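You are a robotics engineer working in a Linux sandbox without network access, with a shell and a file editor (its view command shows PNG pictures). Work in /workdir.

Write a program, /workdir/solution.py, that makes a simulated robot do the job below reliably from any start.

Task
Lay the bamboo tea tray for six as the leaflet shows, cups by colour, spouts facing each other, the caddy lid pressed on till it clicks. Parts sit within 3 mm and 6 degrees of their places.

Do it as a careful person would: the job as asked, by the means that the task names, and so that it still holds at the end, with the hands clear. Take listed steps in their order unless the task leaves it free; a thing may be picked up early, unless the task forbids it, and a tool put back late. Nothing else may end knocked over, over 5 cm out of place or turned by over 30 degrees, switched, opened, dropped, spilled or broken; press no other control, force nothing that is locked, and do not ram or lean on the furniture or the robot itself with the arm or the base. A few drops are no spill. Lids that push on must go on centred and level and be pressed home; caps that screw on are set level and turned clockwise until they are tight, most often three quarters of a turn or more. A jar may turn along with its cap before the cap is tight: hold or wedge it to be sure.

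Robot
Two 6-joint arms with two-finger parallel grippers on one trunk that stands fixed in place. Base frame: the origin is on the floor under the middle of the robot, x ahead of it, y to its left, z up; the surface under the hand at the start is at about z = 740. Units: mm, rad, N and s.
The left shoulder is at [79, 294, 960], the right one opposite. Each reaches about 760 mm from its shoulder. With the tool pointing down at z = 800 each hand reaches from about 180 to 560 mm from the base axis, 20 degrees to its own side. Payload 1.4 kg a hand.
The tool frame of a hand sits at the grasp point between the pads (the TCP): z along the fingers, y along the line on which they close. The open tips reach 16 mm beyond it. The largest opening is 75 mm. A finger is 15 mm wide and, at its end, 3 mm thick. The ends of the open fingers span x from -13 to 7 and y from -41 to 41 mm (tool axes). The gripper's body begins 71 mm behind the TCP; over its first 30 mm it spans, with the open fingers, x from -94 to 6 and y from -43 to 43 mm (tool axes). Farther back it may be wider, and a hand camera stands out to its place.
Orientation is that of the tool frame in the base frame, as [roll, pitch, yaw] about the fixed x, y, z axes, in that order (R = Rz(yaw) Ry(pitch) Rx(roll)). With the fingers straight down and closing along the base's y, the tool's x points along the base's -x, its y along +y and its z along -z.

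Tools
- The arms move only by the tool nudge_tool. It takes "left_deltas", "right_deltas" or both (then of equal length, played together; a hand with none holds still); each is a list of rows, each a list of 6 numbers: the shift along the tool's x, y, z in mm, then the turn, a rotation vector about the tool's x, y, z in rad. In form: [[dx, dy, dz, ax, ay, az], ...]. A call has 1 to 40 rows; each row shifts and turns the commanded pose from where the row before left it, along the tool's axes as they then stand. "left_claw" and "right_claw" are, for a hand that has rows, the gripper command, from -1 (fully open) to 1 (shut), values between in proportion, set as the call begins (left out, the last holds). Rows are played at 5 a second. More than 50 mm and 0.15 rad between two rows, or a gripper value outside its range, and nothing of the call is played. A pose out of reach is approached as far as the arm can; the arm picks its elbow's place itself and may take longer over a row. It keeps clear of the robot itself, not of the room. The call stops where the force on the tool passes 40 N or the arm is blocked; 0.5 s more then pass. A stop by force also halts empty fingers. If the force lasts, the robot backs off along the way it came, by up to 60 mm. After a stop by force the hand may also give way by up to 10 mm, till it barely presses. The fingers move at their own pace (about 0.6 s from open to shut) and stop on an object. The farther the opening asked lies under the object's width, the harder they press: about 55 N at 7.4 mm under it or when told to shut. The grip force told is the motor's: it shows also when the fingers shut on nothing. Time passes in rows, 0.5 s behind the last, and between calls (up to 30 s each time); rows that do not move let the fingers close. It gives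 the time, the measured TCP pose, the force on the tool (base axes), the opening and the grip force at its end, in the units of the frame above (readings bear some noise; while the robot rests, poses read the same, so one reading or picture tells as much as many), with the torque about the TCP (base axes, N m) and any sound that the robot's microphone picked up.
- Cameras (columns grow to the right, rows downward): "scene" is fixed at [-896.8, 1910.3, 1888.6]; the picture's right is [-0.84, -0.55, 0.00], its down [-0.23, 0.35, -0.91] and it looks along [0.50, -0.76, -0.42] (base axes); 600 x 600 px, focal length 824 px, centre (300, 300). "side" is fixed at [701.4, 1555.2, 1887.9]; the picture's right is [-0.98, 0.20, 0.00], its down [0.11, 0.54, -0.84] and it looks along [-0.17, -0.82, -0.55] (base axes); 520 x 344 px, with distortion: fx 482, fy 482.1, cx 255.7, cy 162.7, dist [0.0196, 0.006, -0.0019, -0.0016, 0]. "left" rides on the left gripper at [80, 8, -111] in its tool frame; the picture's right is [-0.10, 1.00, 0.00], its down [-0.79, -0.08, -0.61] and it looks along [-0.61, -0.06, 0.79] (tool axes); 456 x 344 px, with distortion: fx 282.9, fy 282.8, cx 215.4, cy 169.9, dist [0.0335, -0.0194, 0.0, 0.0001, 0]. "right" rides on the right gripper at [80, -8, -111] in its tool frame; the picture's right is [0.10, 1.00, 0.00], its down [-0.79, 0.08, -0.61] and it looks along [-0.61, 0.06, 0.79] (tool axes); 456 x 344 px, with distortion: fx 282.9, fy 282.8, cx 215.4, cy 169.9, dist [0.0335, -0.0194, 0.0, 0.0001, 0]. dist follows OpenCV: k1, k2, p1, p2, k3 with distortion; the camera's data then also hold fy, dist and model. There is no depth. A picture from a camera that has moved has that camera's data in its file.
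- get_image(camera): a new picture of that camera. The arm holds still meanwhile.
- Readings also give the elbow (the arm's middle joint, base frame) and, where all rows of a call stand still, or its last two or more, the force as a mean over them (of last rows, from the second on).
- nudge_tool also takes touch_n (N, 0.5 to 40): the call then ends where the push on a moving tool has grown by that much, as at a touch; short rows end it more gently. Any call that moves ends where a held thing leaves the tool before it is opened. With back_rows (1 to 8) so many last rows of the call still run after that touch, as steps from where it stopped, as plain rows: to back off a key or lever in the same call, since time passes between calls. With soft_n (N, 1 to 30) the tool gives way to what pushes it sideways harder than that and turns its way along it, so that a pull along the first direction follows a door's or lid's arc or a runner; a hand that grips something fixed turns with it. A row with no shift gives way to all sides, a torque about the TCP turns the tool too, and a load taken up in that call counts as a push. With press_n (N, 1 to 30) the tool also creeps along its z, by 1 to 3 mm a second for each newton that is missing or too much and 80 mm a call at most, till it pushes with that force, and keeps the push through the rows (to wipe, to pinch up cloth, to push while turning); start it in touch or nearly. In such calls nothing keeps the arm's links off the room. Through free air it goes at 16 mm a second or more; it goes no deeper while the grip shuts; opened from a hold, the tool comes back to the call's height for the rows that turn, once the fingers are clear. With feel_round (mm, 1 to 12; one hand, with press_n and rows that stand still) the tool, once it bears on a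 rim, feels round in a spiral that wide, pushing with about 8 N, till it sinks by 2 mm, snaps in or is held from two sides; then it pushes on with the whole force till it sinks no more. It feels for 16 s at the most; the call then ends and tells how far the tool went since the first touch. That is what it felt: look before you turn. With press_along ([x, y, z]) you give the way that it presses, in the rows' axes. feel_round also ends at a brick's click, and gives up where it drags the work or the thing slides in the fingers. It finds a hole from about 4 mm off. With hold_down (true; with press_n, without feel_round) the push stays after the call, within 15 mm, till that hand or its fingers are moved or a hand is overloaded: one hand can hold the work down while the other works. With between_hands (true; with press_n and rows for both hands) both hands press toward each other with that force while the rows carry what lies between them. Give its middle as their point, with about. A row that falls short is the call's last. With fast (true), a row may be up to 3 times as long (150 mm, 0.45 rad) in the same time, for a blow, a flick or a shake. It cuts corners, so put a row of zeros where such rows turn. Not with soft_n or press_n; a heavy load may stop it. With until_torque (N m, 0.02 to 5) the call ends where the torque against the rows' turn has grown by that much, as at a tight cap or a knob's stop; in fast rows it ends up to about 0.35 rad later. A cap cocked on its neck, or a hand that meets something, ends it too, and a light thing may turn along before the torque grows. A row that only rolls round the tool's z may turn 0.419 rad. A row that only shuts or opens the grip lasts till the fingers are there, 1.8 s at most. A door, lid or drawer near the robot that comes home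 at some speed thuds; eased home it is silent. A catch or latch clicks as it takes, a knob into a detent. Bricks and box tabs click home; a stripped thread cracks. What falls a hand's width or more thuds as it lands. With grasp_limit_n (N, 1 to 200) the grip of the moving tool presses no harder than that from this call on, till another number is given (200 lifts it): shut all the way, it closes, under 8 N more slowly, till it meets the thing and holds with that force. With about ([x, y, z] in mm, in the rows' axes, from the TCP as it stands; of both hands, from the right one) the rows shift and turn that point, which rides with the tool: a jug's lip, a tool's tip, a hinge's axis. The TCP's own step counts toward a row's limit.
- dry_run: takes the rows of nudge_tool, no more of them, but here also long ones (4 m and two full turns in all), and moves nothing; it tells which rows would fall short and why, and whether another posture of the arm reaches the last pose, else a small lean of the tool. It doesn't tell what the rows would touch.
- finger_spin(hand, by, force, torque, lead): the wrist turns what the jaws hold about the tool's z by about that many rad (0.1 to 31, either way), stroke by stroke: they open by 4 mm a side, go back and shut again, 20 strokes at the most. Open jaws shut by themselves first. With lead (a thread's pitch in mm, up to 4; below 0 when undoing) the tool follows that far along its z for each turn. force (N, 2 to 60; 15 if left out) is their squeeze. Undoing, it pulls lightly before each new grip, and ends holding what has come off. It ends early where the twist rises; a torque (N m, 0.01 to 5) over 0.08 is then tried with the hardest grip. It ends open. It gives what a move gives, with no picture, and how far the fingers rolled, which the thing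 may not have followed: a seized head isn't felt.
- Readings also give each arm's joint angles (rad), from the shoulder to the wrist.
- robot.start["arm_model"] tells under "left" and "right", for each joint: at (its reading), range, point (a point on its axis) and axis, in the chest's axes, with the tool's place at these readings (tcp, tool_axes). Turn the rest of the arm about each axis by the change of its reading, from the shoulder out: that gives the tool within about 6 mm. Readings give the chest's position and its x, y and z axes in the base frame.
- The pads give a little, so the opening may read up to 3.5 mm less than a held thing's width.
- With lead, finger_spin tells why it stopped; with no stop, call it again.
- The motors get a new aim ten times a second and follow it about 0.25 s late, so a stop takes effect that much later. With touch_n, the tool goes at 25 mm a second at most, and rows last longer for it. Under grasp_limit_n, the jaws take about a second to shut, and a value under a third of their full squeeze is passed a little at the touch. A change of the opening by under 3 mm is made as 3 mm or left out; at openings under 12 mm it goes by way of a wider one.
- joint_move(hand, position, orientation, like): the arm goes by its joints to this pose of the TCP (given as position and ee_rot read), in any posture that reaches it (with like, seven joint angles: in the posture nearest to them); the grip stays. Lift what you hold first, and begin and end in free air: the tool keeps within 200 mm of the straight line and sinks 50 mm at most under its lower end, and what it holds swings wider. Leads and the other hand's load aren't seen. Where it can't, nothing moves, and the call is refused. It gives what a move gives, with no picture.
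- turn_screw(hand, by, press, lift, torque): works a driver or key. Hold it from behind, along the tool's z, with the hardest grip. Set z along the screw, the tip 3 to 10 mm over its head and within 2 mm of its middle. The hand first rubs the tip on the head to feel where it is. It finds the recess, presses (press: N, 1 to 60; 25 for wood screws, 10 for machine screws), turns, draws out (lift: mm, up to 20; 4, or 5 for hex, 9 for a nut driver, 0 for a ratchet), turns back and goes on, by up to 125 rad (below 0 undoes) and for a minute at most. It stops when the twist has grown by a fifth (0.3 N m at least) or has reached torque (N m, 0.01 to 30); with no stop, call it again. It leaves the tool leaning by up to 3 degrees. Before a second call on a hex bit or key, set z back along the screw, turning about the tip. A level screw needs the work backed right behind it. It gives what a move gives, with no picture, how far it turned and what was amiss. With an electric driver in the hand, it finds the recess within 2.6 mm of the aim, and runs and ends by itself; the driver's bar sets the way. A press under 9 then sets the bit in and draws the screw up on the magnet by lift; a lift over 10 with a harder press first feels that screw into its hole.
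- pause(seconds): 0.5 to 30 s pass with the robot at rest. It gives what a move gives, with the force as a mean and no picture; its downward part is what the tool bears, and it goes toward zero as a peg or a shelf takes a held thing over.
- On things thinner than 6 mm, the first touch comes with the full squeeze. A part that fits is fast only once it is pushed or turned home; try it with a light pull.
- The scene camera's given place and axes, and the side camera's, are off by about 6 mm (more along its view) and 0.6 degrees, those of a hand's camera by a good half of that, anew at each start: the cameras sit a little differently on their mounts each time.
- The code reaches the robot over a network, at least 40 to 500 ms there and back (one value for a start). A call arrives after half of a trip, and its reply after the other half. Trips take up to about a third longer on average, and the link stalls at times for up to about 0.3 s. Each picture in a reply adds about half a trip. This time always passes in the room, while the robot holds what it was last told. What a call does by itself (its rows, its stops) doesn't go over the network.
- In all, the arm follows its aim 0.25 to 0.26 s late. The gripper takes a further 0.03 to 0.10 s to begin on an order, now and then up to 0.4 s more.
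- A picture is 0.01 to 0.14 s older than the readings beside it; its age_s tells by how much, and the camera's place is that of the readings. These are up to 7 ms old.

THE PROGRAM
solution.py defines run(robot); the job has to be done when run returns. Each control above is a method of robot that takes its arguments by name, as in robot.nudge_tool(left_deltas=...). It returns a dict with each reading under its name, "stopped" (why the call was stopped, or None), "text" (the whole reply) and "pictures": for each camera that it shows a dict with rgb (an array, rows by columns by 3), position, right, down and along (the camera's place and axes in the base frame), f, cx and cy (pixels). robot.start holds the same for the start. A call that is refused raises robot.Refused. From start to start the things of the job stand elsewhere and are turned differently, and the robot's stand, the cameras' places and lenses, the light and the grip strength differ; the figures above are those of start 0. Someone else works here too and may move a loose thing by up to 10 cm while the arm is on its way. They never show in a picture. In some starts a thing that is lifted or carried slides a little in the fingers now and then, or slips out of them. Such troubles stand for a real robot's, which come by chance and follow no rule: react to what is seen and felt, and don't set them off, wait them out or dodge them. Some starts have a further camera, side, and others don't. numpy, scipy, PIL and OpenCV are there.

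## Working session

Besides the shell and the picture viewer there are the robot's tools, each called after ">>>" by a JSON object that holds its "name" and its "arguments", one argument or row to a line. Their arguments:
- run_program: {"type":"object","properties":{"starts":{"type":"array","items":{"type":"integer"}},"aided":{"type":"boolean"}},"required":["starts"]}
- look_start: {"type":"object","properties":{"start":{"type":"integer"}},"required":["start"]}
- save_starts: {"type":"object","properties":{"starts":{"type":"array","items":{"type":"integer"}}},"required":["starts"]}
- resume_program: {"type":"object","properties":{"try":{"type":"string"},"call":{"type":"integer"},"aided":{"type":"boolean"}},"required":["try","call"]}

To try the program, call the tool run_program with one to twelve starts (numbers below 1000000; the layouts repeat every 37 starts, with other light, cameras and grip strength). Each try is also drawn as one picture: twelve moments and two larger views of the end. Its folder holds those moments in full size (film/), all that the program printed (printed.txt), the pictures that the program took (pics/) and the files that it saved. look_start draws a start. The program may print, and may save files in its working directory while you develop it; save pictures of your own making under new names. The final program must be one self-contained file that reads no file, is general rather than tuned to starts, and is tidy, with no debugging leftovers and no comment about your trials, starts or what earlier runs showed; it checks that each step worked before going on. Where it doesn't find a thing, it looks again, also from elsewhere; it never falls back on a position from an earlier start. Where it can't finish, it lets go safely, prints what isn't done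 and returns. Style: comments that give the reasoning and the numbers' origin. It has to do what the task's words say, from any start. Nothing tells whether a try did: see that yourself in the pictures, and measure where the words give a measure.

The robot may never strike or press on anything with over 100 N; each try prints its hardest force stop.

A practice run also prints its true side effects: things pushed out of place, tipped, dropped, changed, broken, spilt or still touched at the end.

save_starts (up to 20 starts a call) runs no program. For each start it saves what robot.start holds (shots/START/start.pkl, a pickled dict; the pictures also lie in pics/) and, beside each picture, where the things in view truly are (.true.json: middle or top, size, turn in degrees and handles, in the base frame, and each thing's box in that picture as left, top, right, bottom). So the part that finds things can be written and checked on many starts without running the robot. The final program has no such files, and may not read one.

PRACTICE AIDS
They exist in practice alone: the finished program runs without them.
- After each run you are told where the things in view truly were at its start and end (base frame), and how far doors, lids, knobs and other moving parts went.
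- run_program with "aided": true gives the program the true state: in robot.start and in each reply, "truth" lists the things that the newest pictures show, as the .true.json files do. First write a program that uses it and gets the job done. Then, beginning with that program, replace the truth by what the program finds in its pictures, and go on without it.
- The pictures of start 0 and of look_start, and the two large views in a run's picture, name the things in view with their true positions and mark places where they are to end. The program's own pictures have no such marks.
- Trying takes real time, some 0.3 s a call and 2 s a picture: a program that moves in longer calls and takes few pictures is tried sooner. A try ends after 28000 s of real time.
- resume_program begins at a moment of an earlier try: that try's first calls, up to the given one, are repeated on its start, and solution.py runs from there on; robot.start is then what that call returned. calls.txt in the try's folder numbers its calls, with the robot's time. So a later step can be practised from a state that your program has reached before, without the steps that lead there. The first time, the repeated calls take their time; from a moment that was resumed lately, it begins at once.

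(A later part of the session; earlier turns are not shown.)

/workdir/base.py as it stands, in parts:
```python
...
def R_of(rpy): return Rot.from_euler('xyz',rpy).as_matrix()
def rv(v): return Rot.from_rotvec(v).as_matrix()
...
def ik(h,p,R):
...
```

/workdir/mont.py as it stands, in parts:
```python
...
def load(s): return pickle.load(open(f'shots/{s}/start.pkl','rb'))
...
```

View /workdir/v/a.png

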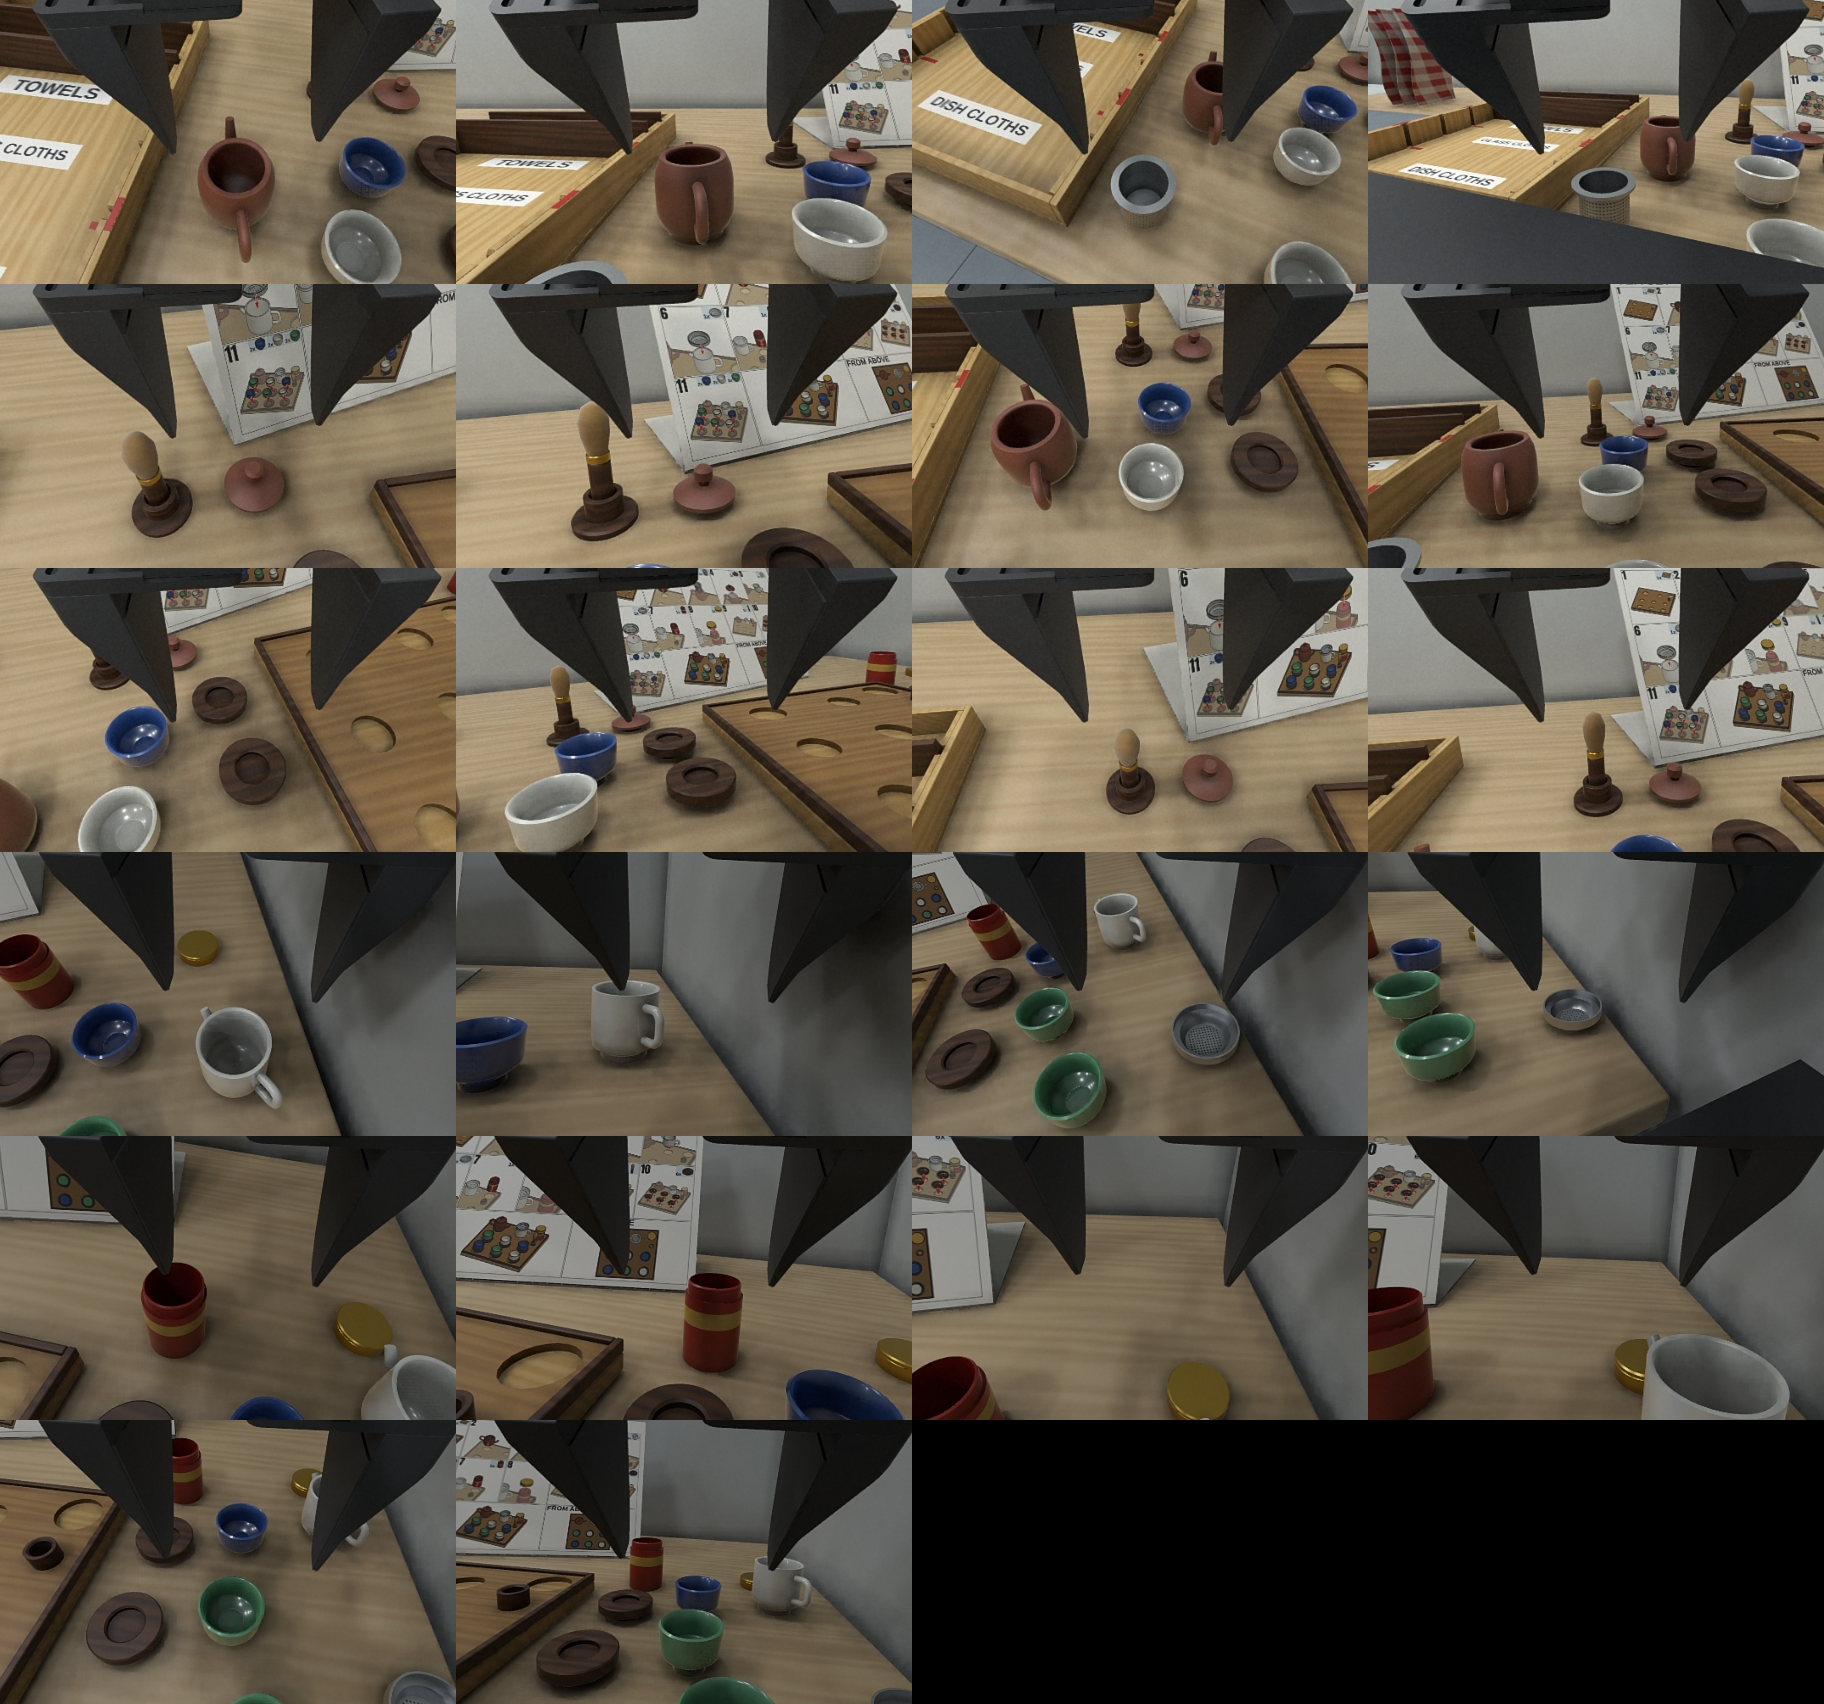

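```bash
cd /workdir; python3 - <<'E'
import pickle,cv2,numpy as np
L=pickle.load(open('runs/005_start0/log.pkl','rb'))
def crop(i,x,y,w=130):
    r=L[i];im=cv2.rotate(r['pictures'][r['cam']]['rgb'],cv2.ROTATE_180)[60:]
    im=cv2.copyMakeBorder(im,100,100,100,100,0)[y+100-w//2:y+100+w//2,x+100-w//2:x+100+w//2]
    im=(255*(im/255.)**0.7).astype('u1')
    return cv2.resize(im,(440,440),interpolation=cv2.INTER_CUBIC)
C=[crop(29,238,195),crop(33,150,190,150),crop(33,248,205,90),crop(35,243,210,90),crop(37,245,215,90),crop(31,235,195,90),crop(41,172,170,110),crop(43,205,158,80),
crop(45,257,185,120),crop(45,90,225,150),crop(49,55,180,120),crop(46,286,250,90)]
cv2.imwrite('v/a.png',np.vstack([np.hstack(C[i:i+4]) for i in range(0,len(C),4)])[:,:,::-1])
E
python3 -c "import torch" ; python3 -c "import numba"; python3 -c "import sklearn"; python3 -c "import matplotlib"; which gcc
```

```text
Traceback (most recent call last):
  File "<string>", line 1, in <module>
    import torch
ModuleNotFoundError: No module named 'torch'
Traceback (most recent call last):
  File "<string>", line 1, in <module>
    import numba
ModuleNotFoundError: No module named 'numba'
Traceback (most recent call last):
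  File "<string>", line 1, in <module>
    import sklearn
ModuleNotFoundError: No module named 'sklearn'
Traceback (most recent call last):
  File "<string>", line 1, in <module>
    import matplotlib
ModuleNotFoundError: No module named 'matplotlib'
which: no gcc in (/usr/local/sbin:/usr/local/bin:/usr/sbin:/usr/bin:/sbin:/bin)
```

View /workdir/v/a.png

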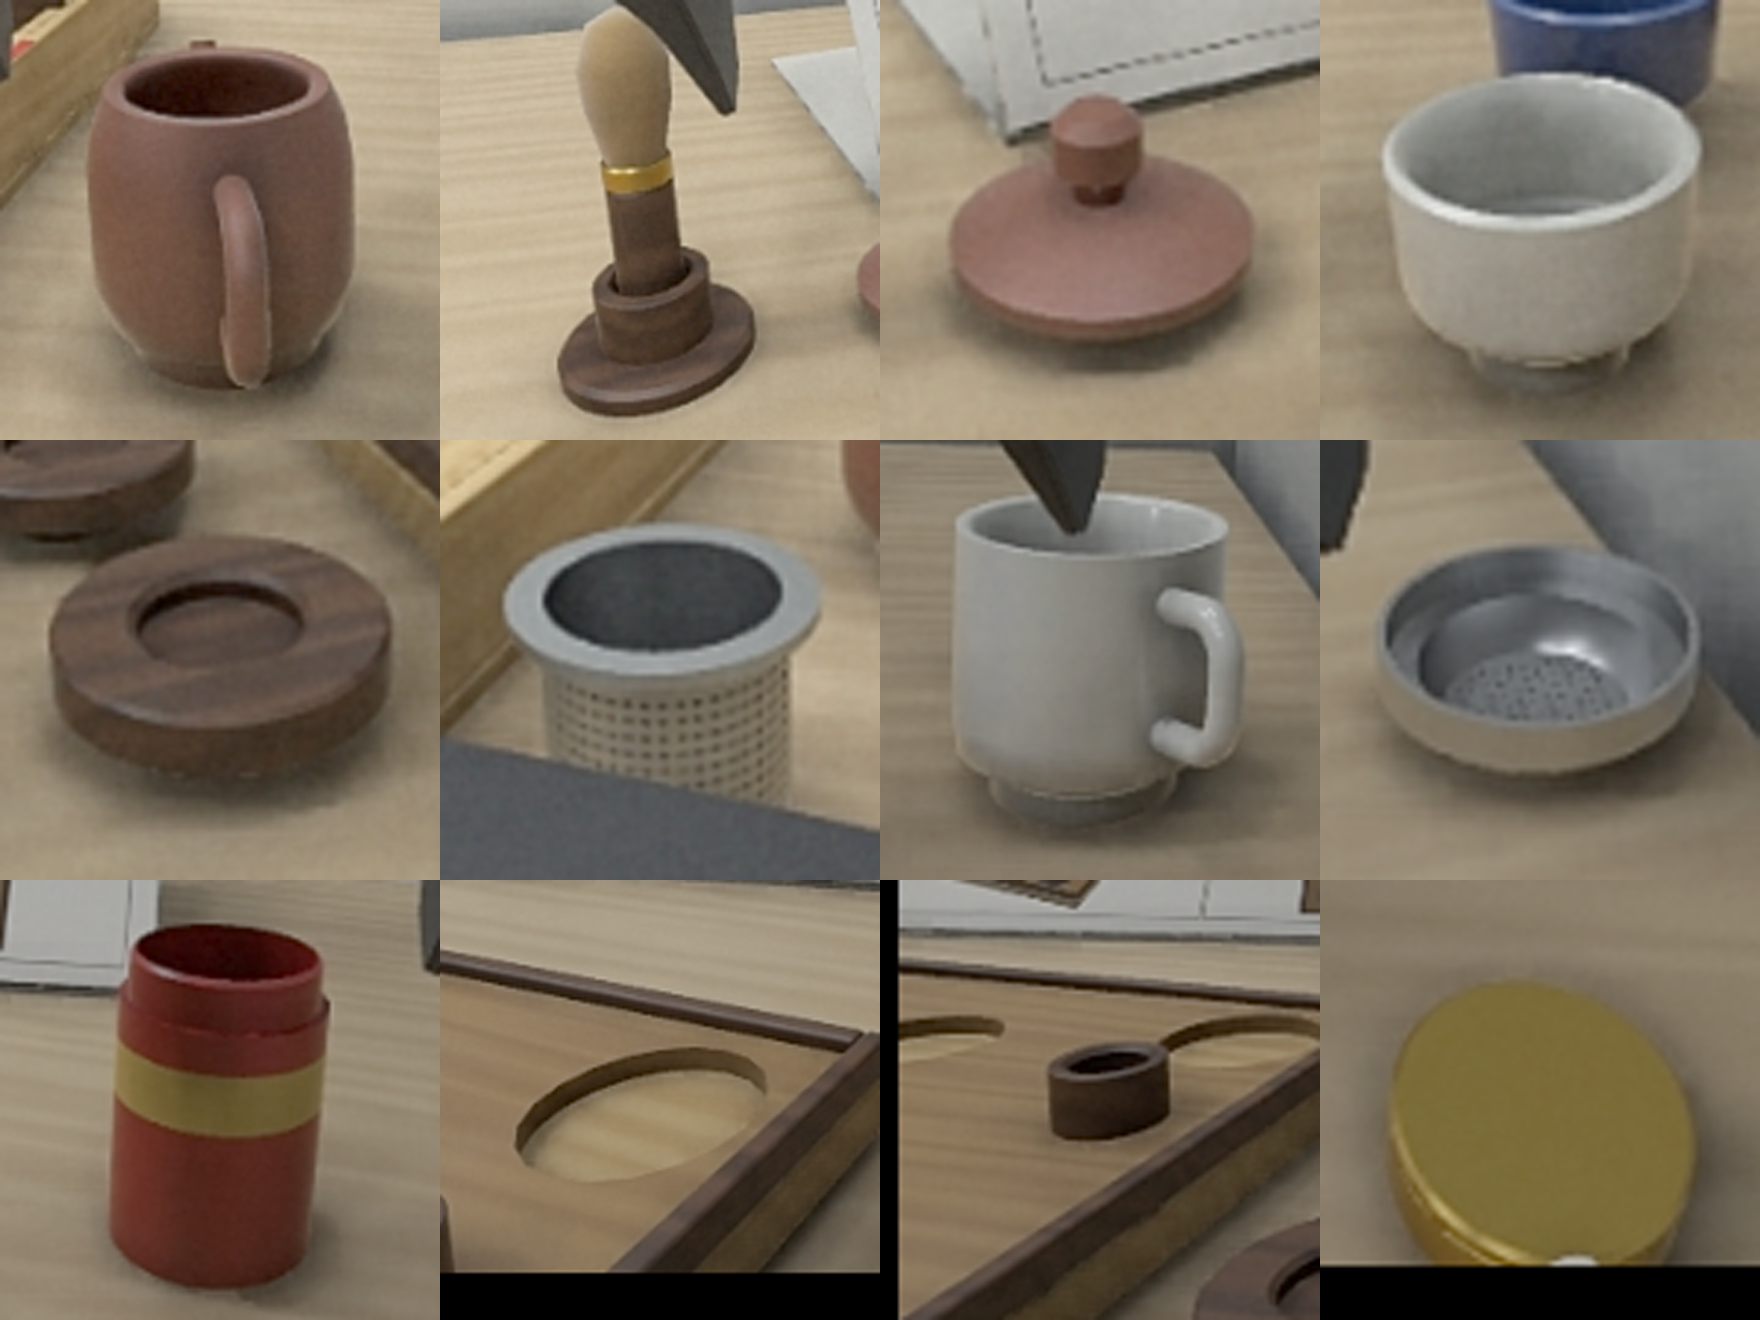

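```bash
cd /workdir; cat > dv.py <<'E'
# development helpers
from base import *
from scipy.optimize import least_squares
from scipy import ndimage as ndi
class Pic:
    def __init__(s,r,h):
        p=r['pictures'][h];s.h=h;s.rgb=p['rgb'];s.p=p
        s.pos=np.array(p['position']);U,_,V=np.linalg.svd(np.array([p['right'],p['down'],p['along']]).T);s.R=U@V
        s.pos0,s.R0=s.pos.copy(),s.R.copy()
        s.tcp=np.array(r[h+'_position']);s.Rt=R_of(r[h+'_ee_rot']);s.q=np.array(r[h+'_joint angles']);s.w=r[h+'_width']
        s.log=np.log(cv2.GaussianBlur(s.rgb.astype('f4'),(0,0),0.7)+12)
    def proj(s,X,pos=None,R=None):
        c=(X-(s.pos if pos is None else pos))@(s.R if R is None else R)
        xy=c[...,:2]/np.maximum(c[...,2:],1);r2=np.minimum((xy**2).sum(-1,keepdims=True),1.5);k=s.p['dist']
        return xy*(1+k[0]*r2+k[1]*r2*r2)*[s.p['f'],s.p['fy']]+[s.p['cx'],s.p['cy']]
    def ray(s,uv):
        xy=(np.array(uv,float)-[s.p['cx'],s.p['cy']])/s.p['f'];x=xy.copy();k=s.p['dist']
        for _ in range(4): r2=(x**2).sum(-1,keepdims=True);x=xy/(1+k[0]*r2+k[1]*r2*r2)
        return np.concatenate([x,np.ones_like(x[...,:1])],-1)@s.R.T
def samp(im,uv):
    sh=uv.shape[:-1];uv=uv.reshape(sh[0],-1,2).astype('f4')
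    return cv2.remap(im,uv[...,0],uv[...,1],cv2.INTER_CUBIC,borderMode=cv2.BORDER_REPLICATE).reshape(*sh,*im.shape[2:])
def fingermask(pics):
    m=np.max([p.rgb.max(2) for p in pics],0)
    return m
def show(pic,pts,k=3,crop=None):
    im=cv2.resize((255*(pic.rgb/255.)**0.75).astype('u1'),None,fx=k,fy=k,interpolation=cv2.INTER_CUBIC)
    for uv,c in pts:
        for u in uv:
            if np.all(np.abs(u)<2000): cv2.circle(im,tuple(np.round(((u+.5)*k-.5)*8).astype(int).tolist()),8,c,-1,cv2.LINE_AA,3)
    if crop is not None:
        x,y,w=[int(a) for a in crop];im=cv2.copyMakeBorder(im,*[400*k]*4,0)[(y+400-w//2)*k:(y+400+w//2)*k,(x+400-w//2)*k:(x+400+w//2)*k]
    return cv2.rotate(im,cv2.ROTATE_180)
def sheet(ims,n,name='v/a.png'):
    ims=list(ims)
    while len(ims)%n: ims.append(ims[0]*0)
    cv2.imwrite(name,np.vstack([np.hstack(ims[i:i+n]) for i in range(0,len(ims),n)])[:,:,::-1])
E
cat > t1.py <<'E'
from dv import *
L=pickle.load(open('runs/005_start0/log.pkl','rb'))
pics=[Pic(r,r['cam']) for r in L]
masks={}
for h in('left','right'):
    m=np.percentile([p.rgb.max(2) for p in pics if p.h==h],80,axis=0)<80
    masks[h]=cv2.dilate(m.astype('u1'),np.ones((7,7)))
names='rimw zr zd zf zo'.split()
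g0=dict(rimw=7,zr=25,zd=20,zf=15,zo=20)
rec=[(-94,-96,18),(0,-96,18),(94,-96,18),(-90,-14,18),(0,-14,18),(90,-14,18),(-86,82,22),(30,82,19),(114,102,22)]
G=np.array([g0[n] for n in names]+list(np.ravel(rec)),float)
TP=np.array([410,-7,740.]);TR=rv([0,0,np.radians(-93)])
def model(G,c):
    # c camera in tray frame. returns points, outward dirs (towards brighter side), kind
    rimw,zr,zd,zf,zo=G[:5];P=[];T=[];K=[]
    for ax,sg in((0,1),(0,-1),(1,1),(1,-1)):
        half=(150,138)[ax];oth=(138,150)[ax];t=np.arange(-oth+12,oth-11,5.)
        for inner in(0,1):
            d=half-inner*rimw;n=np.zeros(3);n[ax]=sg*(1-2*inner)
            facing=(c[ax]-sg*(half-inner*7))*n[ax]>0
            X=np.zeros((len(t),3));X[:,ax]=sg*d;X[:,1-ax]=t;X[:,2]=((zd if inner else zo) if facing else zr)
            P.append(X);T.append(np.tile(np.cross(n,[0,0,1]),(len(t),1)));K+=[inner+2*facing]*len(t)
    a=np.arange(36)*np.pi/18;e=np.c_[np.cos(a),np.sin(a),0*a]
    for j,(x,y,r) in enumerate(G[5:].reshape(-1,3)):
        v=c-[rec[j][0],rec[j][1],20];f=e@v/np.linalg.norm(v)
        m=f<-0.3
        P.append(e[m]*r+[x,y,zd]);T.append(np.cross(e[m],[0,0,1]));K+=[4]*m.sum()
        P.append(e[m]*r+[x,y,zf]);T.append(-np.cross(e[m],[0,0,1]));K+=[5]*m.sum()
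        m=f>0.05
        P.append(e[m]*r+[x,y,zd]);T.append(-np.cross(e[m],[0,0,1]));K+=[6]*m.sum()
    return np.vstack(P)@TR.T+TP,np.vstack(T)@TR.T,np.array(K)
def search(pic,X,T,Lr):
    uv=pic.proj(X);t=pic.proj(X+T*.5)-uv;t/=np.linalg.norm(t,axis=1,keepdims=True)+1e-9;n=np.c_[t[:,1],-t[:,0]]
    s=np.arange(-Lr-1,Lr+1.01,.5)
    pts=uv[:,None,None]+s[None,:,None,None]*n[:,None,None]+np.array([-1.5,0,1.5])[None,None,:,None]*t[:,None,None]
    pr=samp(pic.log,pts).mean(2).mean(-1)
    g=pr[:,2:]-pr[:,:-2];s=s[1:-1]
    k=np.argmax(g*np.exp(-.5*(s/Lr)**2),1);k=np.clip(k,1,len(s)-2);i=np.arange(len(k))
    for _ in range(2): k=np.clip(k+(g[i,k+1]>g[i,k])-1*(g[i,k-1]>g[i,k]),1,len(s)-2)
    a,b,c=g[i,k-1],g[i,k],g[i,k+1];off=s[k]+.25*np.clip((a-c)/(a-2*b+c-1e-9),-2,2)
    m=uv+n*off[:,None];H,W=pic.rgb.shape[:2]
    good=(b>0.025)&(uv[:,0]>3)&(uv[:,0]<W-4)&(uv[:,1]>3)&(uv[:,1]<H-4)&((X-pic.pos)@pic.R[:,2]>30)
    mi=np.clip(np.round(m).astype(int),0,[W-1,H-1]);good&=masks[pic.h][mi[:,1],mi[:,0]]==0
    return m,n,good
def fitpic(pic,G,Ls):
    for Lr in Ls:
        X,T,K=model(G,(pic.pos-TP)@TR);m,n,g=search(pic,X,T,Lr)
        if Lr>4: g&=K<4
        def res(x):
            pos,R=pic.pos+x[:3],rv(x[3:]/300)@pic.R
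            return np.r_[((pic.proj(X[g],pos,R)-m[g])*n[g]).sum(1),(pos-pic.pos0)*.05,Rot.from_matrix(R@pic.R0.T).as_rotvec()*10]
        r=least_squares(res,np.zeros(6),loss='cauchy',f_scale=max(Lr/6,.3));pic.pos=pic.pos+r.x[:3];pic.R=rv(r.x[3:]/300)@pic.R
    return np.median(np.abs(r.fun)),g.sum()
if __name__=='__main__':
    cal=pics[:28]
    for p in cal: print(fitpic(p,G,(24,16,10,6,4,3)),end=' ')
    sheet([show(p,[(p.proj(model(G,(p.pos-TP)@TR)[0]),(255,255,0))],1) for p in cal[::2]+cal[1:4:2]],4)
E
python3 t1.py
```

```text
Traceback (most recent call last):
  File "/workdir/t1.py", line 3, in <module>
    pics=[Pic(r,r['cam']) for r in L]
          ~~~^^^^^^^^^^^^
  File "/workdir/dv.py", line 10, in __init__
    s.tcp=np.array(r[h+'_position']);s.Rt=R_of(r[h+'_ee_rot']);s.q=np.array(r[h+'_joint angles']);s.w=r[h+'_width']
                   ~^^^^^^^^^^^^^^^
KeyError: 'left_position'
```

View /workdir/v/a.png

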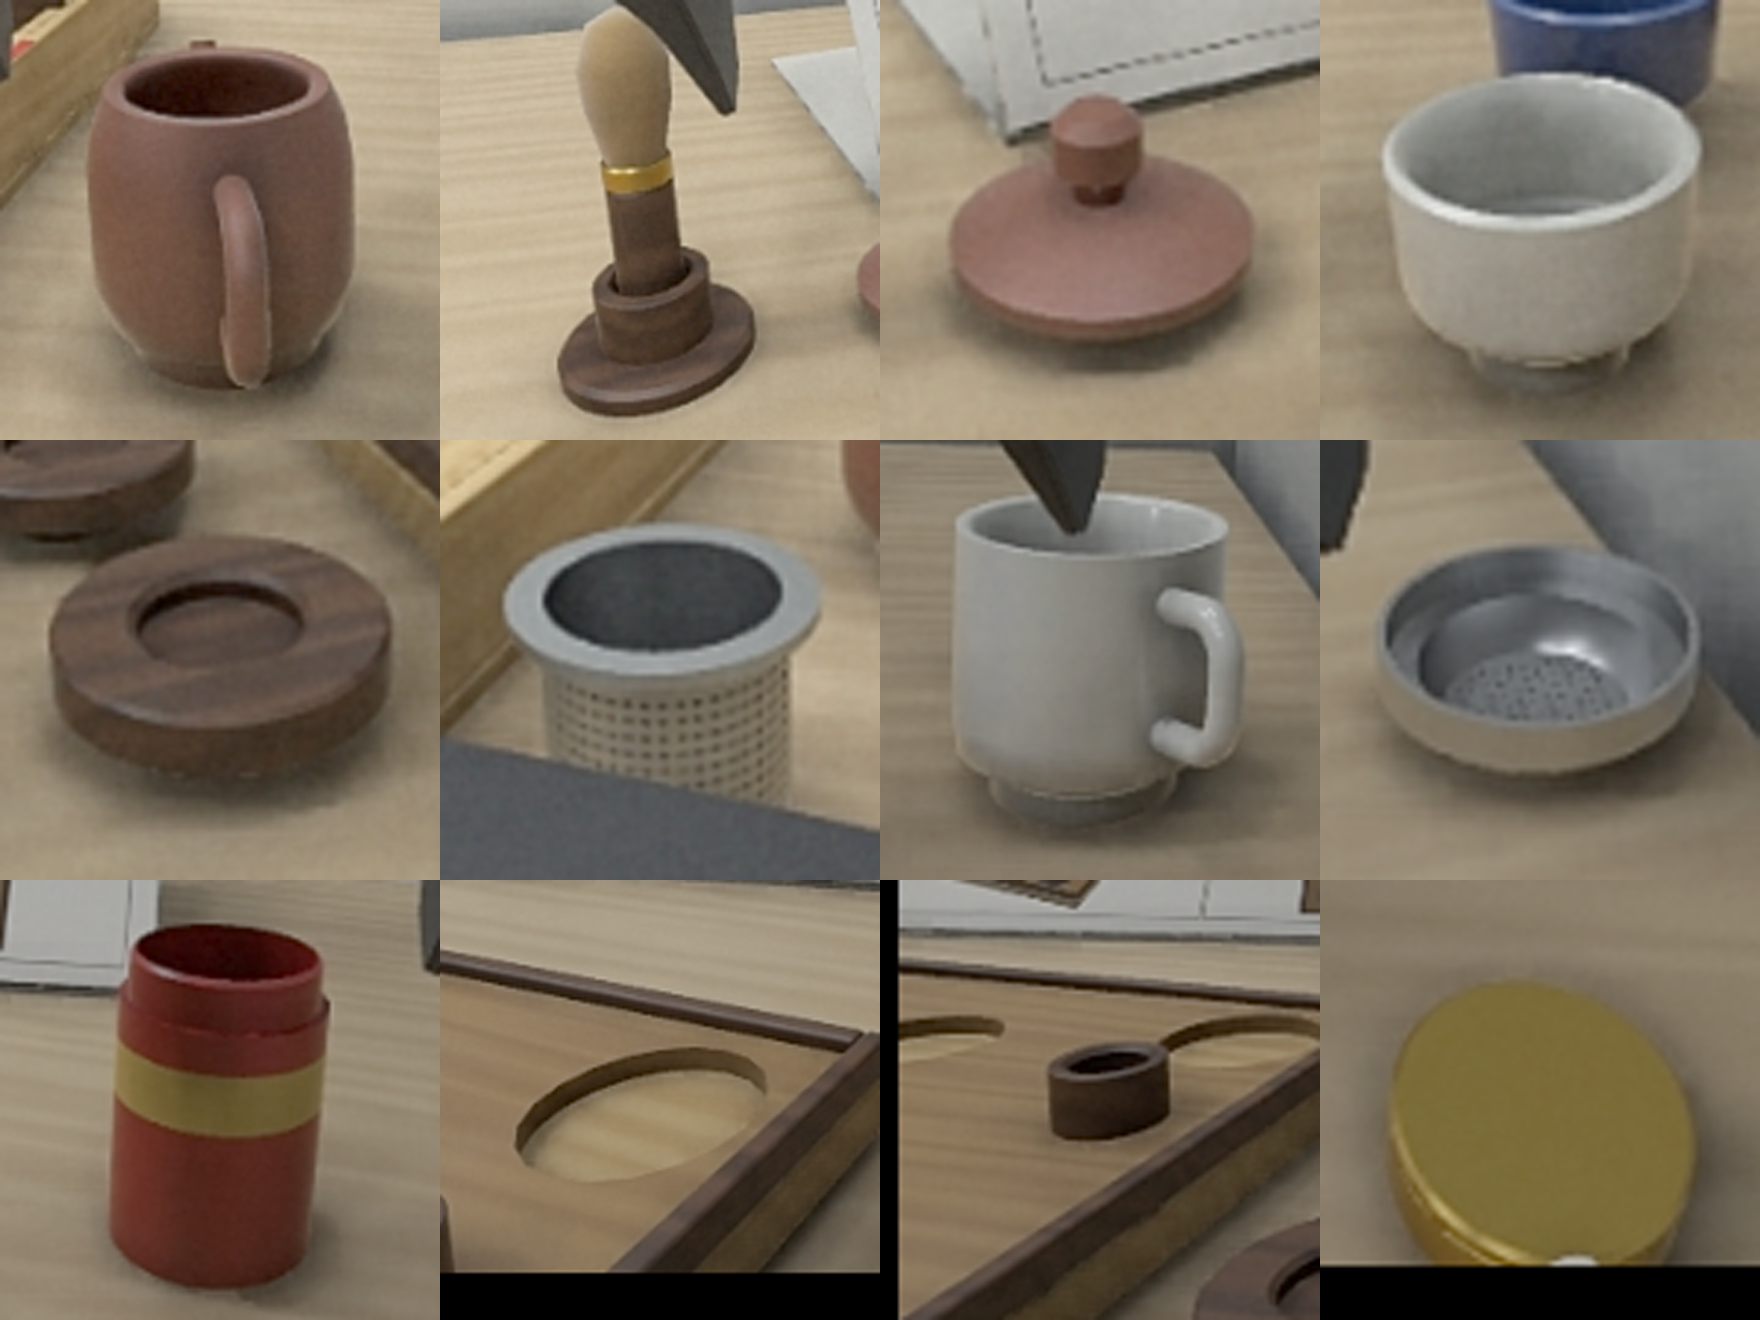

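```bash
cd /workdir; python3 - <<'E'
from base import *
np.set_printoptions(precision=4)
L=pickle.load(open('runs/005_start0/log.pkl','rb'));print(L[3].keys(),L[3]['text'][:300])
for h in('left','right'):
  A=[];B=[]
  for s in range(24):
    d=pickle.load(open(f'shots/{s}/start.pkl','rb'));p=d['pictures'][h];Rt=R_of(d[h+'_ee_rot'])
    A.append(Rt.T@(p['position']-d[h+'_position']));B.append(Rt.T@np.array([p['right'],p['down'],p['along']]).T)
  print(h,np.mean(A,0),np.std(A,0),'\n',np.mean(B,0),np.std(B,0).max(),Rot.from_matrix(np.mean(B,0)).as_euler('xyz'))
E
```

```text
dict_keys(['stopped', 'text', 'taken', 'truth', 'pictures', 'cam', 'tag']) taken
left [  80.3998    7.8703 -111.6231] [0.3444 0.357  0.1859] 
 [[-0.0974 -0.787  -0.6093]
 [ 0.9953 -0.077  -0.0596]
 [ 0.     -0.6122  0.7907]] 0.0011237989064584234 [-0.6588 -0.      1.6683]
right [  80.4497   -7.927  -109.9345] [0.7239 0.776  0.158 ] 
 [[ 0.0976 -0.7871 -0.6091]
 [ 0.9952  0.0771  0.0598]
 [-0.0001 -0.612   0.7909]] 0.001058934239399127 [-0.6586  0.0001  1.4731]
```

```bash
cd /workdir; python3 - <<'E'
s=open('dv.py').read()
s=s.replace("""        s.tcp=np.array(r[h+'_position']);s.Rt=R_of(r[h+'_ee_rot']);s.q=np.array(r[h+'_joint angles']);s.w=r[h+'_width']
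""","""        s.Rt=s.R@MR[h].T;s.tcp=s.pos-s.Rt@MP[h];s.q=ik(h,s.tcp,s.Rt)
""")
s=s.replace("class Pic:","""MP={'left':np.array([80.4,7.9,-111.6]),'right':np.array([80.4,-7.9,-109.9])}
MR={'left':R_of([-.6587,0,np.pi/2+.0976]),'right':R_of([-.6587,0,np.pi/2-.0976])}
class Pic:""")
open('dv.py','w').write(s)
E
python3 t1.py
```

```text
(np.float64(0.8791983298946846), np.int64(405)) (np.float64(0.7166659061925884), np.int64(837)) (np.float64(1.0504526784525212), np.int64(407)) (np.float64(0.6739120608895447), np.int64(453)) (np.float64(0.7846799320004221), np.int64(355)) (np.float64(0.6429115257390969), np.int64(522)) (np.float64(0.5032704777678177), np.int64(489)) (np.float64(0.22480805096294365), np.int64(203)) (np.float64(0.4824029234473931), np.int64(290)) (np.float64(1.5872350853791226), np.int64(724)) (np.float64(0.5625045652366042), np.int64(488)) (np.float64(0.6397066456076289), np.int64(439)) (np.float64(0.9086203476977829), np.int64(275)) (np.float64(0.5086321344426175), np.int64(410)) (np.float64(1.1129136046177277), np.int64(446)) (np.float64(0.8671840262199384), np.int64(368)) (np.float64(0.40646770373764846), np.int64(203)) (np.float64(0.5249170675713399), np.int64(369)) (np.float64(0.6763324224602185), np.int64(570)) (np.float64(0.8674664551602185), np.int64(414)) (np.float64(0.4249603247453161), np.int64(446)) (np.float64(0.6910350630973957), np.int64(531)) (np.float64(0.62345694830328), np.int64(489)) (np.float64(0.4614690330295247), np.int64(258)) (np.float64(0.5924395300435226), np.int64(609)) (np.float64(0.5521419222759953), np.int64(283)) (np.float64(0.5858272390377601), np.int64(484)) (np.float64(0.7486164501194581), np.int64(621)) 
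```

View /workdir/v/a.png

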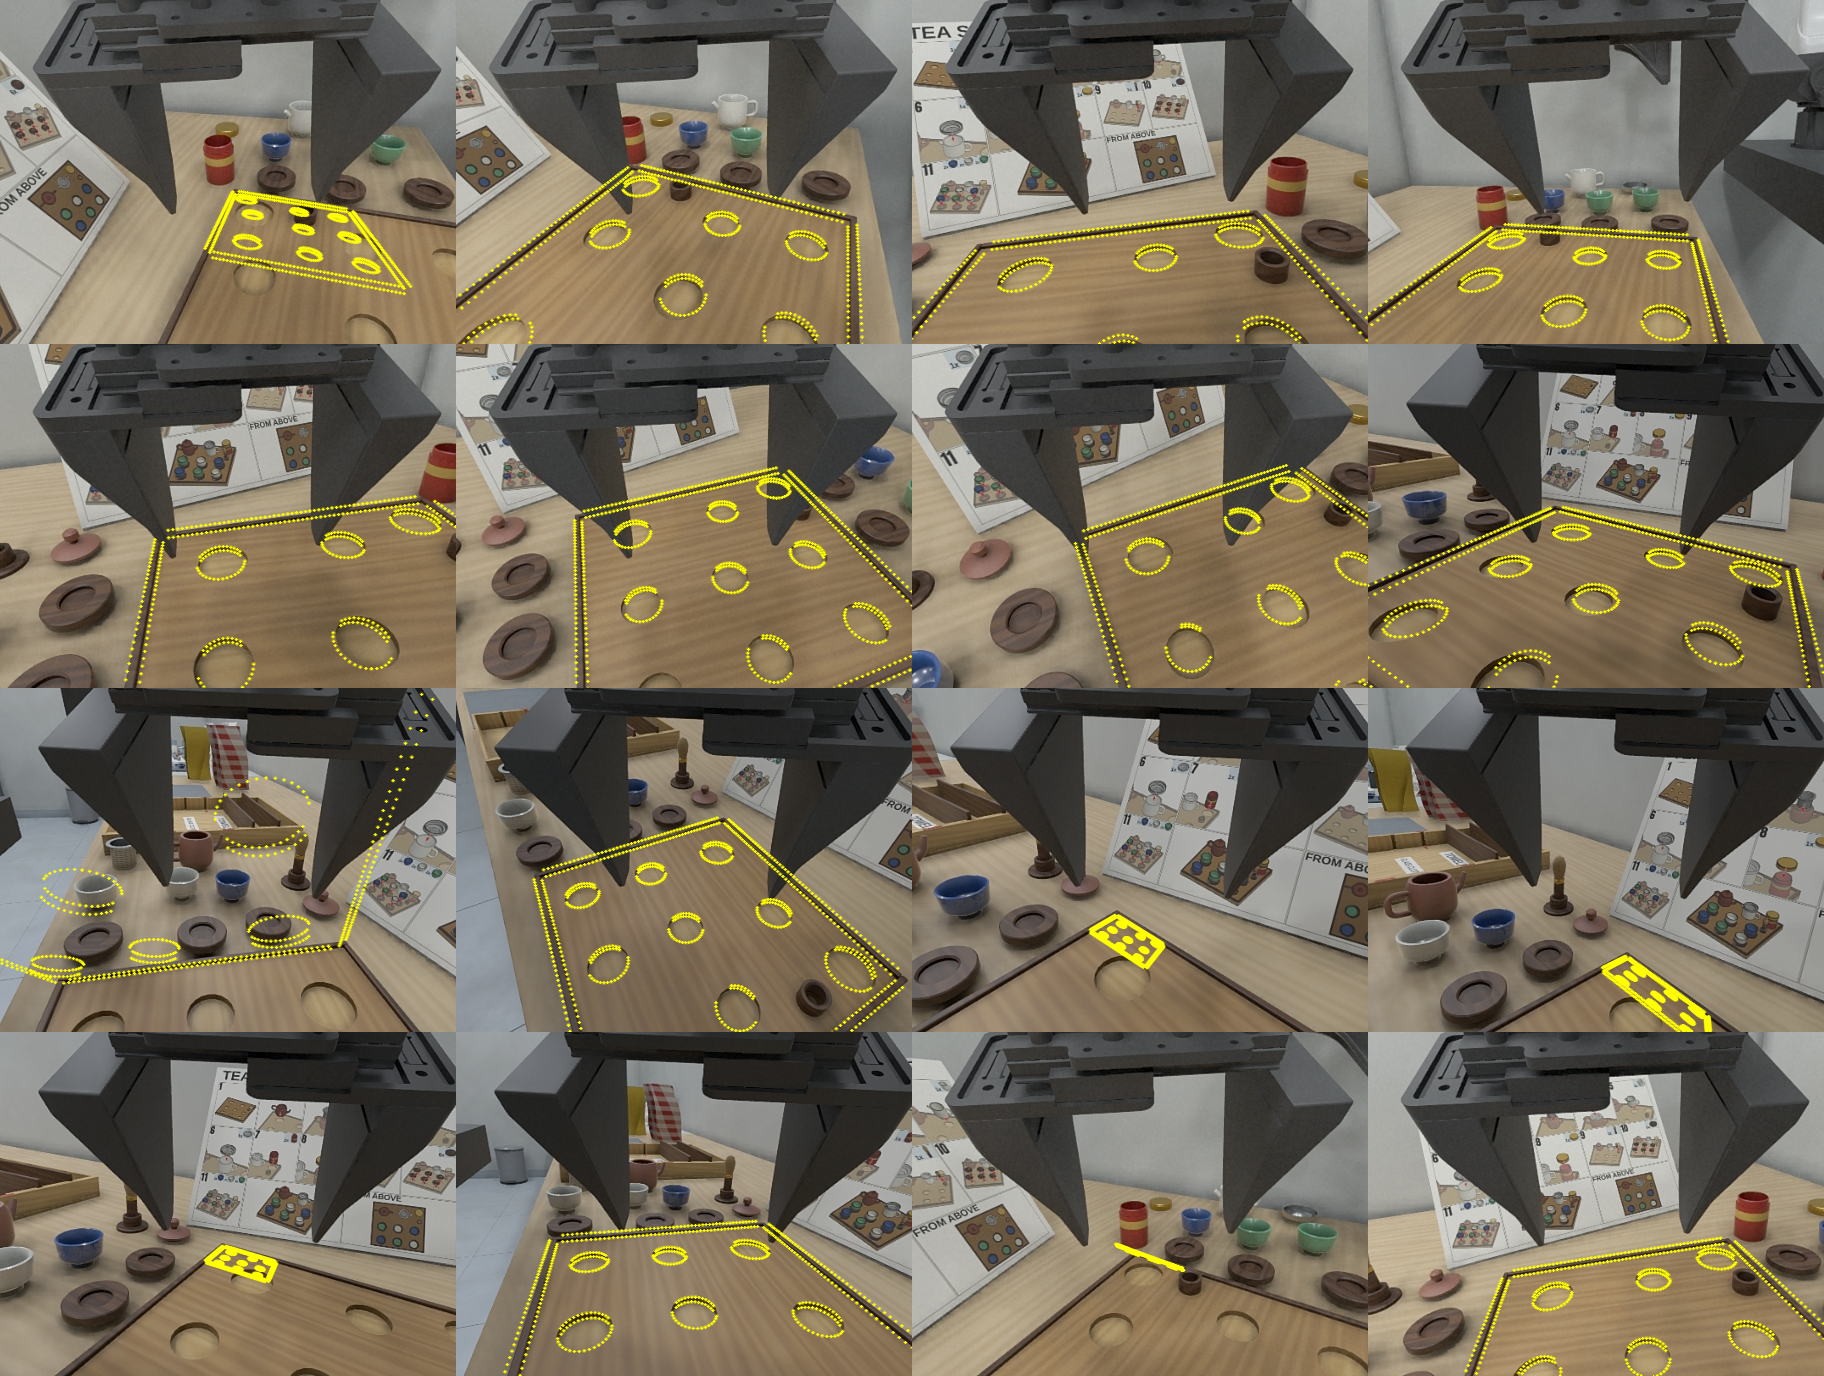

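```bash
cd /workdir; cat > t2.py <<'E'
from t1 import *
from scipy.sparse import lil_matrix
def fitpic(pic,G,Ls):
    for Lr in Ls:
        X,T,K=model(G,(pic.pos-TP)@TR);m,n,g=search(pic,X,T,Lr)
        if Lr>8: g&=K<4
        w=Lr/3
        def res(x):
            pos,R=pic.pos+x[:3],rv(x[3:]/300)@pic.R
            e=((pic.proj(X[g],pos,R)-m[g])*n[g]).sum(1)/w
            return np.r_[np.sign(e)*np.sqrt(np.log1p(e*e)),(pos-pic.pos0)*.3,Rot.from_matrix(R@pic.R0.T).as_rotvec()*30]
        r=least_squares(res,np.zeros(6));pic.pos=pic.pos+r.x[:3];pic.R=rv(r.x[3:]/300)@pic.R
cal=pics[:28]
for p in cal: fitpic(p,G,(24,16,12,8,6,4))
for it,Lr in enumerate((6,5,4,3,3,2,2,2)):
    M=[]
    for p in cal:
        c=(p.pos-TP)@TR;X,T,K=model(G,c);m,n,g=search(p,X,T,Lr)
        dX=np.stack([model(G+np.eye(len(G))[j],c)[0]-X for j in range(len(G))],-1)
        M.append((X[g],dX[g],m[g],n[g],K[g]))
    N=len(G)+6*len(cal);H=np.eye(N)*1e-3;b=np.zeros(N);H[1,1]+=1e6;E=[]
    for i,(p,(X,dX,m,n,K)) in enumerate(zip(cal,M)):
        f=lambda X,x:((p.proj(X,p.pos+x[:3],rv(x[3:]/300)@p.R)-m)*n).sum(1)
        e=f(X,np.zeros(6));J=np.c_[np.array([(f(X+dX[...,j]*.01,np.zeros(6))-e)/.01 for j in range(len(G))]).T,np.array([(f(X,np.eye(6)[j]*.01)-e)/.01 for j in range(6)]).T]
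        w=1/(1+(e/(Lr/5))**2);ix=np.r_[:len(G),len(G)+6*i:len(G)+6*i+6]
        H[np.ix_(ix,ix)]+=J.T@(J*w[:,None]);b[ix]-=J.T@(e*w);E.append(np.median(abs(e)))
    x=np.linalg.solve(H,b);G=G+x[:len(G)]
    for i,p in enumerate(cal):
        d=x[len(G)+6*i:][:6];p.pos=p.pos+d[:3];p.R=rv(d[3:]/300)@p.R
print(G[:5],'\n',G[5:].reshape(-1,3),np.array(E))
for p in cal:
    Rt=p.R@MR[p.h].T;tcp=p.pos-Rt@MP[p.h]
    print(p.h[0],p.q,'dtcp',tcp-p.tcp,'drot tool',np.degrees(Rot.from_matrix(p.Rt.T@Rt).as_rotvec()),'dq',np.degrees(ik(p.h,tcp,Rt)-p.q) if ik(p.h,tcp,Rt) is not None else None)
pickle.dump((G,[(p.pos,p.R) for p in cal]),open('cal.pkl','wb'))
E
python3 t2.py
```

```text
[ 6.08 25.   22.84 17.72 21.42] 
 [[-91.36 -97.02  18.37]
 [ -0.   -96.81  18.05]
 [ 92.74 -96.85  17.2 ]
 [-91.65 -15.17  18.03]
 [  0.04 -14.55  17.59]
 [ 91.69 -15.23  18.18]
 [-83.69  81.31  22.18]
 [ 29.96  81.37  19.18]
 [114.75 101.59  22.05]] [0.13 0.13 0.17 0.12 0.15 0.14 0.22 0.21 0.16 0.11 0.14 0.13 0.16 0.19 0.25 0.14 0.11 0.18 0.16 0.16 0.46 0.16 0.21 0.16 0.14 0.35 0.19 0.17]
l [-0.6   0.96  0.69  1.2  -0.21  0.65] dtcp [ 2.33 15.28 -3.02] drot tool [ 1.15  1.75 -1.85] dq [ 1.63  1.73 -2.86  3.59 -0.28  0.2 ]
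l [-0.66  0.48  1.55  0.56 -0.21  0.29] dtcp [-0.32 13.8  -6.39] drot tool [ 0.13  2.5  -1.58] dq [ 1.33  0.5  -0.17  2.39 -0.07  0.1 ]
l [-0.77  0.48  1.62  0.66 -0.13  0.33] dtcp [ 2.74 15.18 -3.45] drot tool [ 0.49  2.32 -1.53] dq [ 1.81  0.54 -0.49  2.54 -0.35  0.49]
l [-0.88  0.35  1.7   0.7   0.4  -0.69] dtcp [-2.25 12.24 -5.68] drot tool [-1.79  1.98 -0.11] dq [ 0.98  0.13  0.53  1.85 -0.24 -0.26]
l [-0.86  0.62  1.46  0.61  0.4  -0.69] dtcp [-3.37 11.73 -6.44] drot tool [-1.52  2.04  0.24] dq [ 0.77  0.04  0.71  1.71 -0.44 -0.08]
l [-0.74  0.29  1.76  0.67  0.07 -0.17] dtcp [-2.55 11.72 -3.73] drot tool [-0.8   2.43 -0.77] dq [ 1.03  0.21  0.07  2.19 -0.03 -0.01]
l [-0.57  0.15  2.12  0.32 -0.51  0.66] dtcp [ 1.73 11.82 -5.44] drot tool [ 1.15  1.62 -2.09] dq [ 1.96  1.25 -1.15  3.13 -0.87  0.98]
l [-0.64  0.62  1.45  0.61  0.25 -0.48] dtcp [-3.52 11.32 -4.38] drot tool [-1.36  2.28 -0.61] dq [ 0.95  0.28 -0.14  2.38 -0.25 -0.38]
l [-0.64  0.51  1.67  0.61  0.21 -0.48] dtcp [-4.1   9.72 -2.86] drot tool [-1.22  2.18 -0.53] dq [ 0.83  0.32 -0.21  2.28 -0.19 -0.26]
l [-0.64  0.72  1.08  0.83 -0.25  0.43] dtcp [ 0.15 14.42 -5.07] drot tool [ 0.33  2.38 -1.75] dq [ 1.26  0.53 -0.57  2.7   0.09 -0.01]
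l [-0.75  0.44  1.55  0.97  0.09 -0.44] dtcp [-1.72 12.27 -0.86] drot tool [-1.39  2.2  -1.12] dq [ 1.16  0.25 -0.16  2.41  0.12 -0.2 ]
l [-0.71  0.5   1.39  1.07  0.14 -0.65] dtcp [-4.35  9.24 -0.49] drot tool [-1.67  1.91 -0.83] dq [ 0.63  0.24 -0.3   2.53  0.05 -0.55]
l [-0.51  0.67  1.26  1.07  0.03 -0.13] dtcp [-2.62  9.71  1.24] drot tool [-0.6   1.97 -1.31] dq [ 0.94  0.35 -0.73  2.39  0.23 -0.45]
l [-0.72  0.27  2.02  0.41  0.25 -0.49] dtcp [-2.56 11.83 -3.81] drot tool [-1.32  2.28 -0.56] dq [ 1.31  0.25 -0.06  2.22 -0.45  0.03]
r [ 0.79  0.29  2.08  0.27 -0.2   0.35] dtcp [ 0.31 -3.11 -0.41] drot tool [1.97 0.   1.99] dq [ 0.23  0.11 -0.16  0.83 -1.95  2.36]
r [ 0.79  0.52  1.54  0.75  0.1  -0.31] dtcp [ 0.52 -5.55 -0.93] drot tool [2.03 1.5  2.28] dq [ 0.14  0.13 -0.14  0.86 -2.42  2.34]
r [ 0.75  0.63  1.31  0.74  0.24 -0.45] dtcp [-2.33 -3.03 -2.51] drot tool [1.76 1.93 2.19] dq [ 0.63  0.2  -0.18  0.91 -2.68  2.54]
r [ 0.57  0.57  1.27  1.06 -0.08  0.35] dtcp [-3.37  0.59 -0.47] drot tool [ 2.09 -0.2   1.89] dq [ 0.9  -0.12  0.26  0.53 -2.23  2.83]
r [ 0.68  0.41  1.56  0.98  0.04 -0.25] dtcp [ 0.04 -4.96  0.34] drot tool [2.07 1.33 2.27] dq [ 0.18  0.18 -0.3   0.93 -2.35  2.43]
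r [0.68 0.78 0.97 1.27 0.   0.05] dtcp [-2.59 -1.68  0.38] drot tool [2.45 0.44 2.18] dq [ 0.69 -0.18  0.25  0.56 -2.49  2.88]
r [ 0.69  0.8   1.1   0.77 -0.04  0.07] dtcp [-5.64  0.3   5.14] drot tool [3.73 2.04 1.37] dq [ 1.49  1.61 -4.54  5.42 -4.17  2.9 ]
r [ 0.68  0.38  1.83  0.67 -0.08  0.27] dtcp [-1.17 -1.44  0.26] drot tool [2.08 0.23 1.82] dq [ 0.6   0.23 -0.44  1.09 -2.08  2.48]
r [ 0.77  0.57  1.39  0.56 -0.01  0.01] dtcp [ -0.76 -23.84  11.43] drot tool [-2.84  1.05  2.29] dq [-3.46 -3.31  2.13  2.32  4.8  -0.6 ]
r [ 0.58  0.83  1.11  1.13  0.   -0.01] dtcp [-2.07 -0.71  1.02] drot tool [2.2  0.62 2.01] dq [ 0.65  0.16 -0.44  0.94 -2.23  2.67]
r [ 0.92  0.48  1.66  0.5  -0.32  0.5 ] dtcp [-0.49 -2.58 -1.31] drot tool [ 1.86 -0.23  1.74] dq [ 0.35  0.17  0.01  0.7  -1.9   2.32]
r [ 0.82  0.13  2.03  0.35 -0.47  0.56] dtcp [-1.64 -2.56  1.08] drot tool [ 0.9  -0.22  1.51] dq [ 0.16 -0.5   0.3   0.61 -0.97  1.81]
r [ 0.59  0.24  2.05  0.33  0.3  -0.5 ] dtcp [-0.72 -3.05 -1.93] drot tool [1.39 1.83 2.17] dq [ 0.44  0.34 -0.52  1.09 -2.3   2.29]
r [ 0.79  0.37  1.84  0.33 -0.1   0.16] dtcp [ 0.06 -3.69 -1.54] drot tool [1.89 0.51 2.02] dq [ 0.13  0.15 -0.12  0.83 -1.84  2.22]
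```

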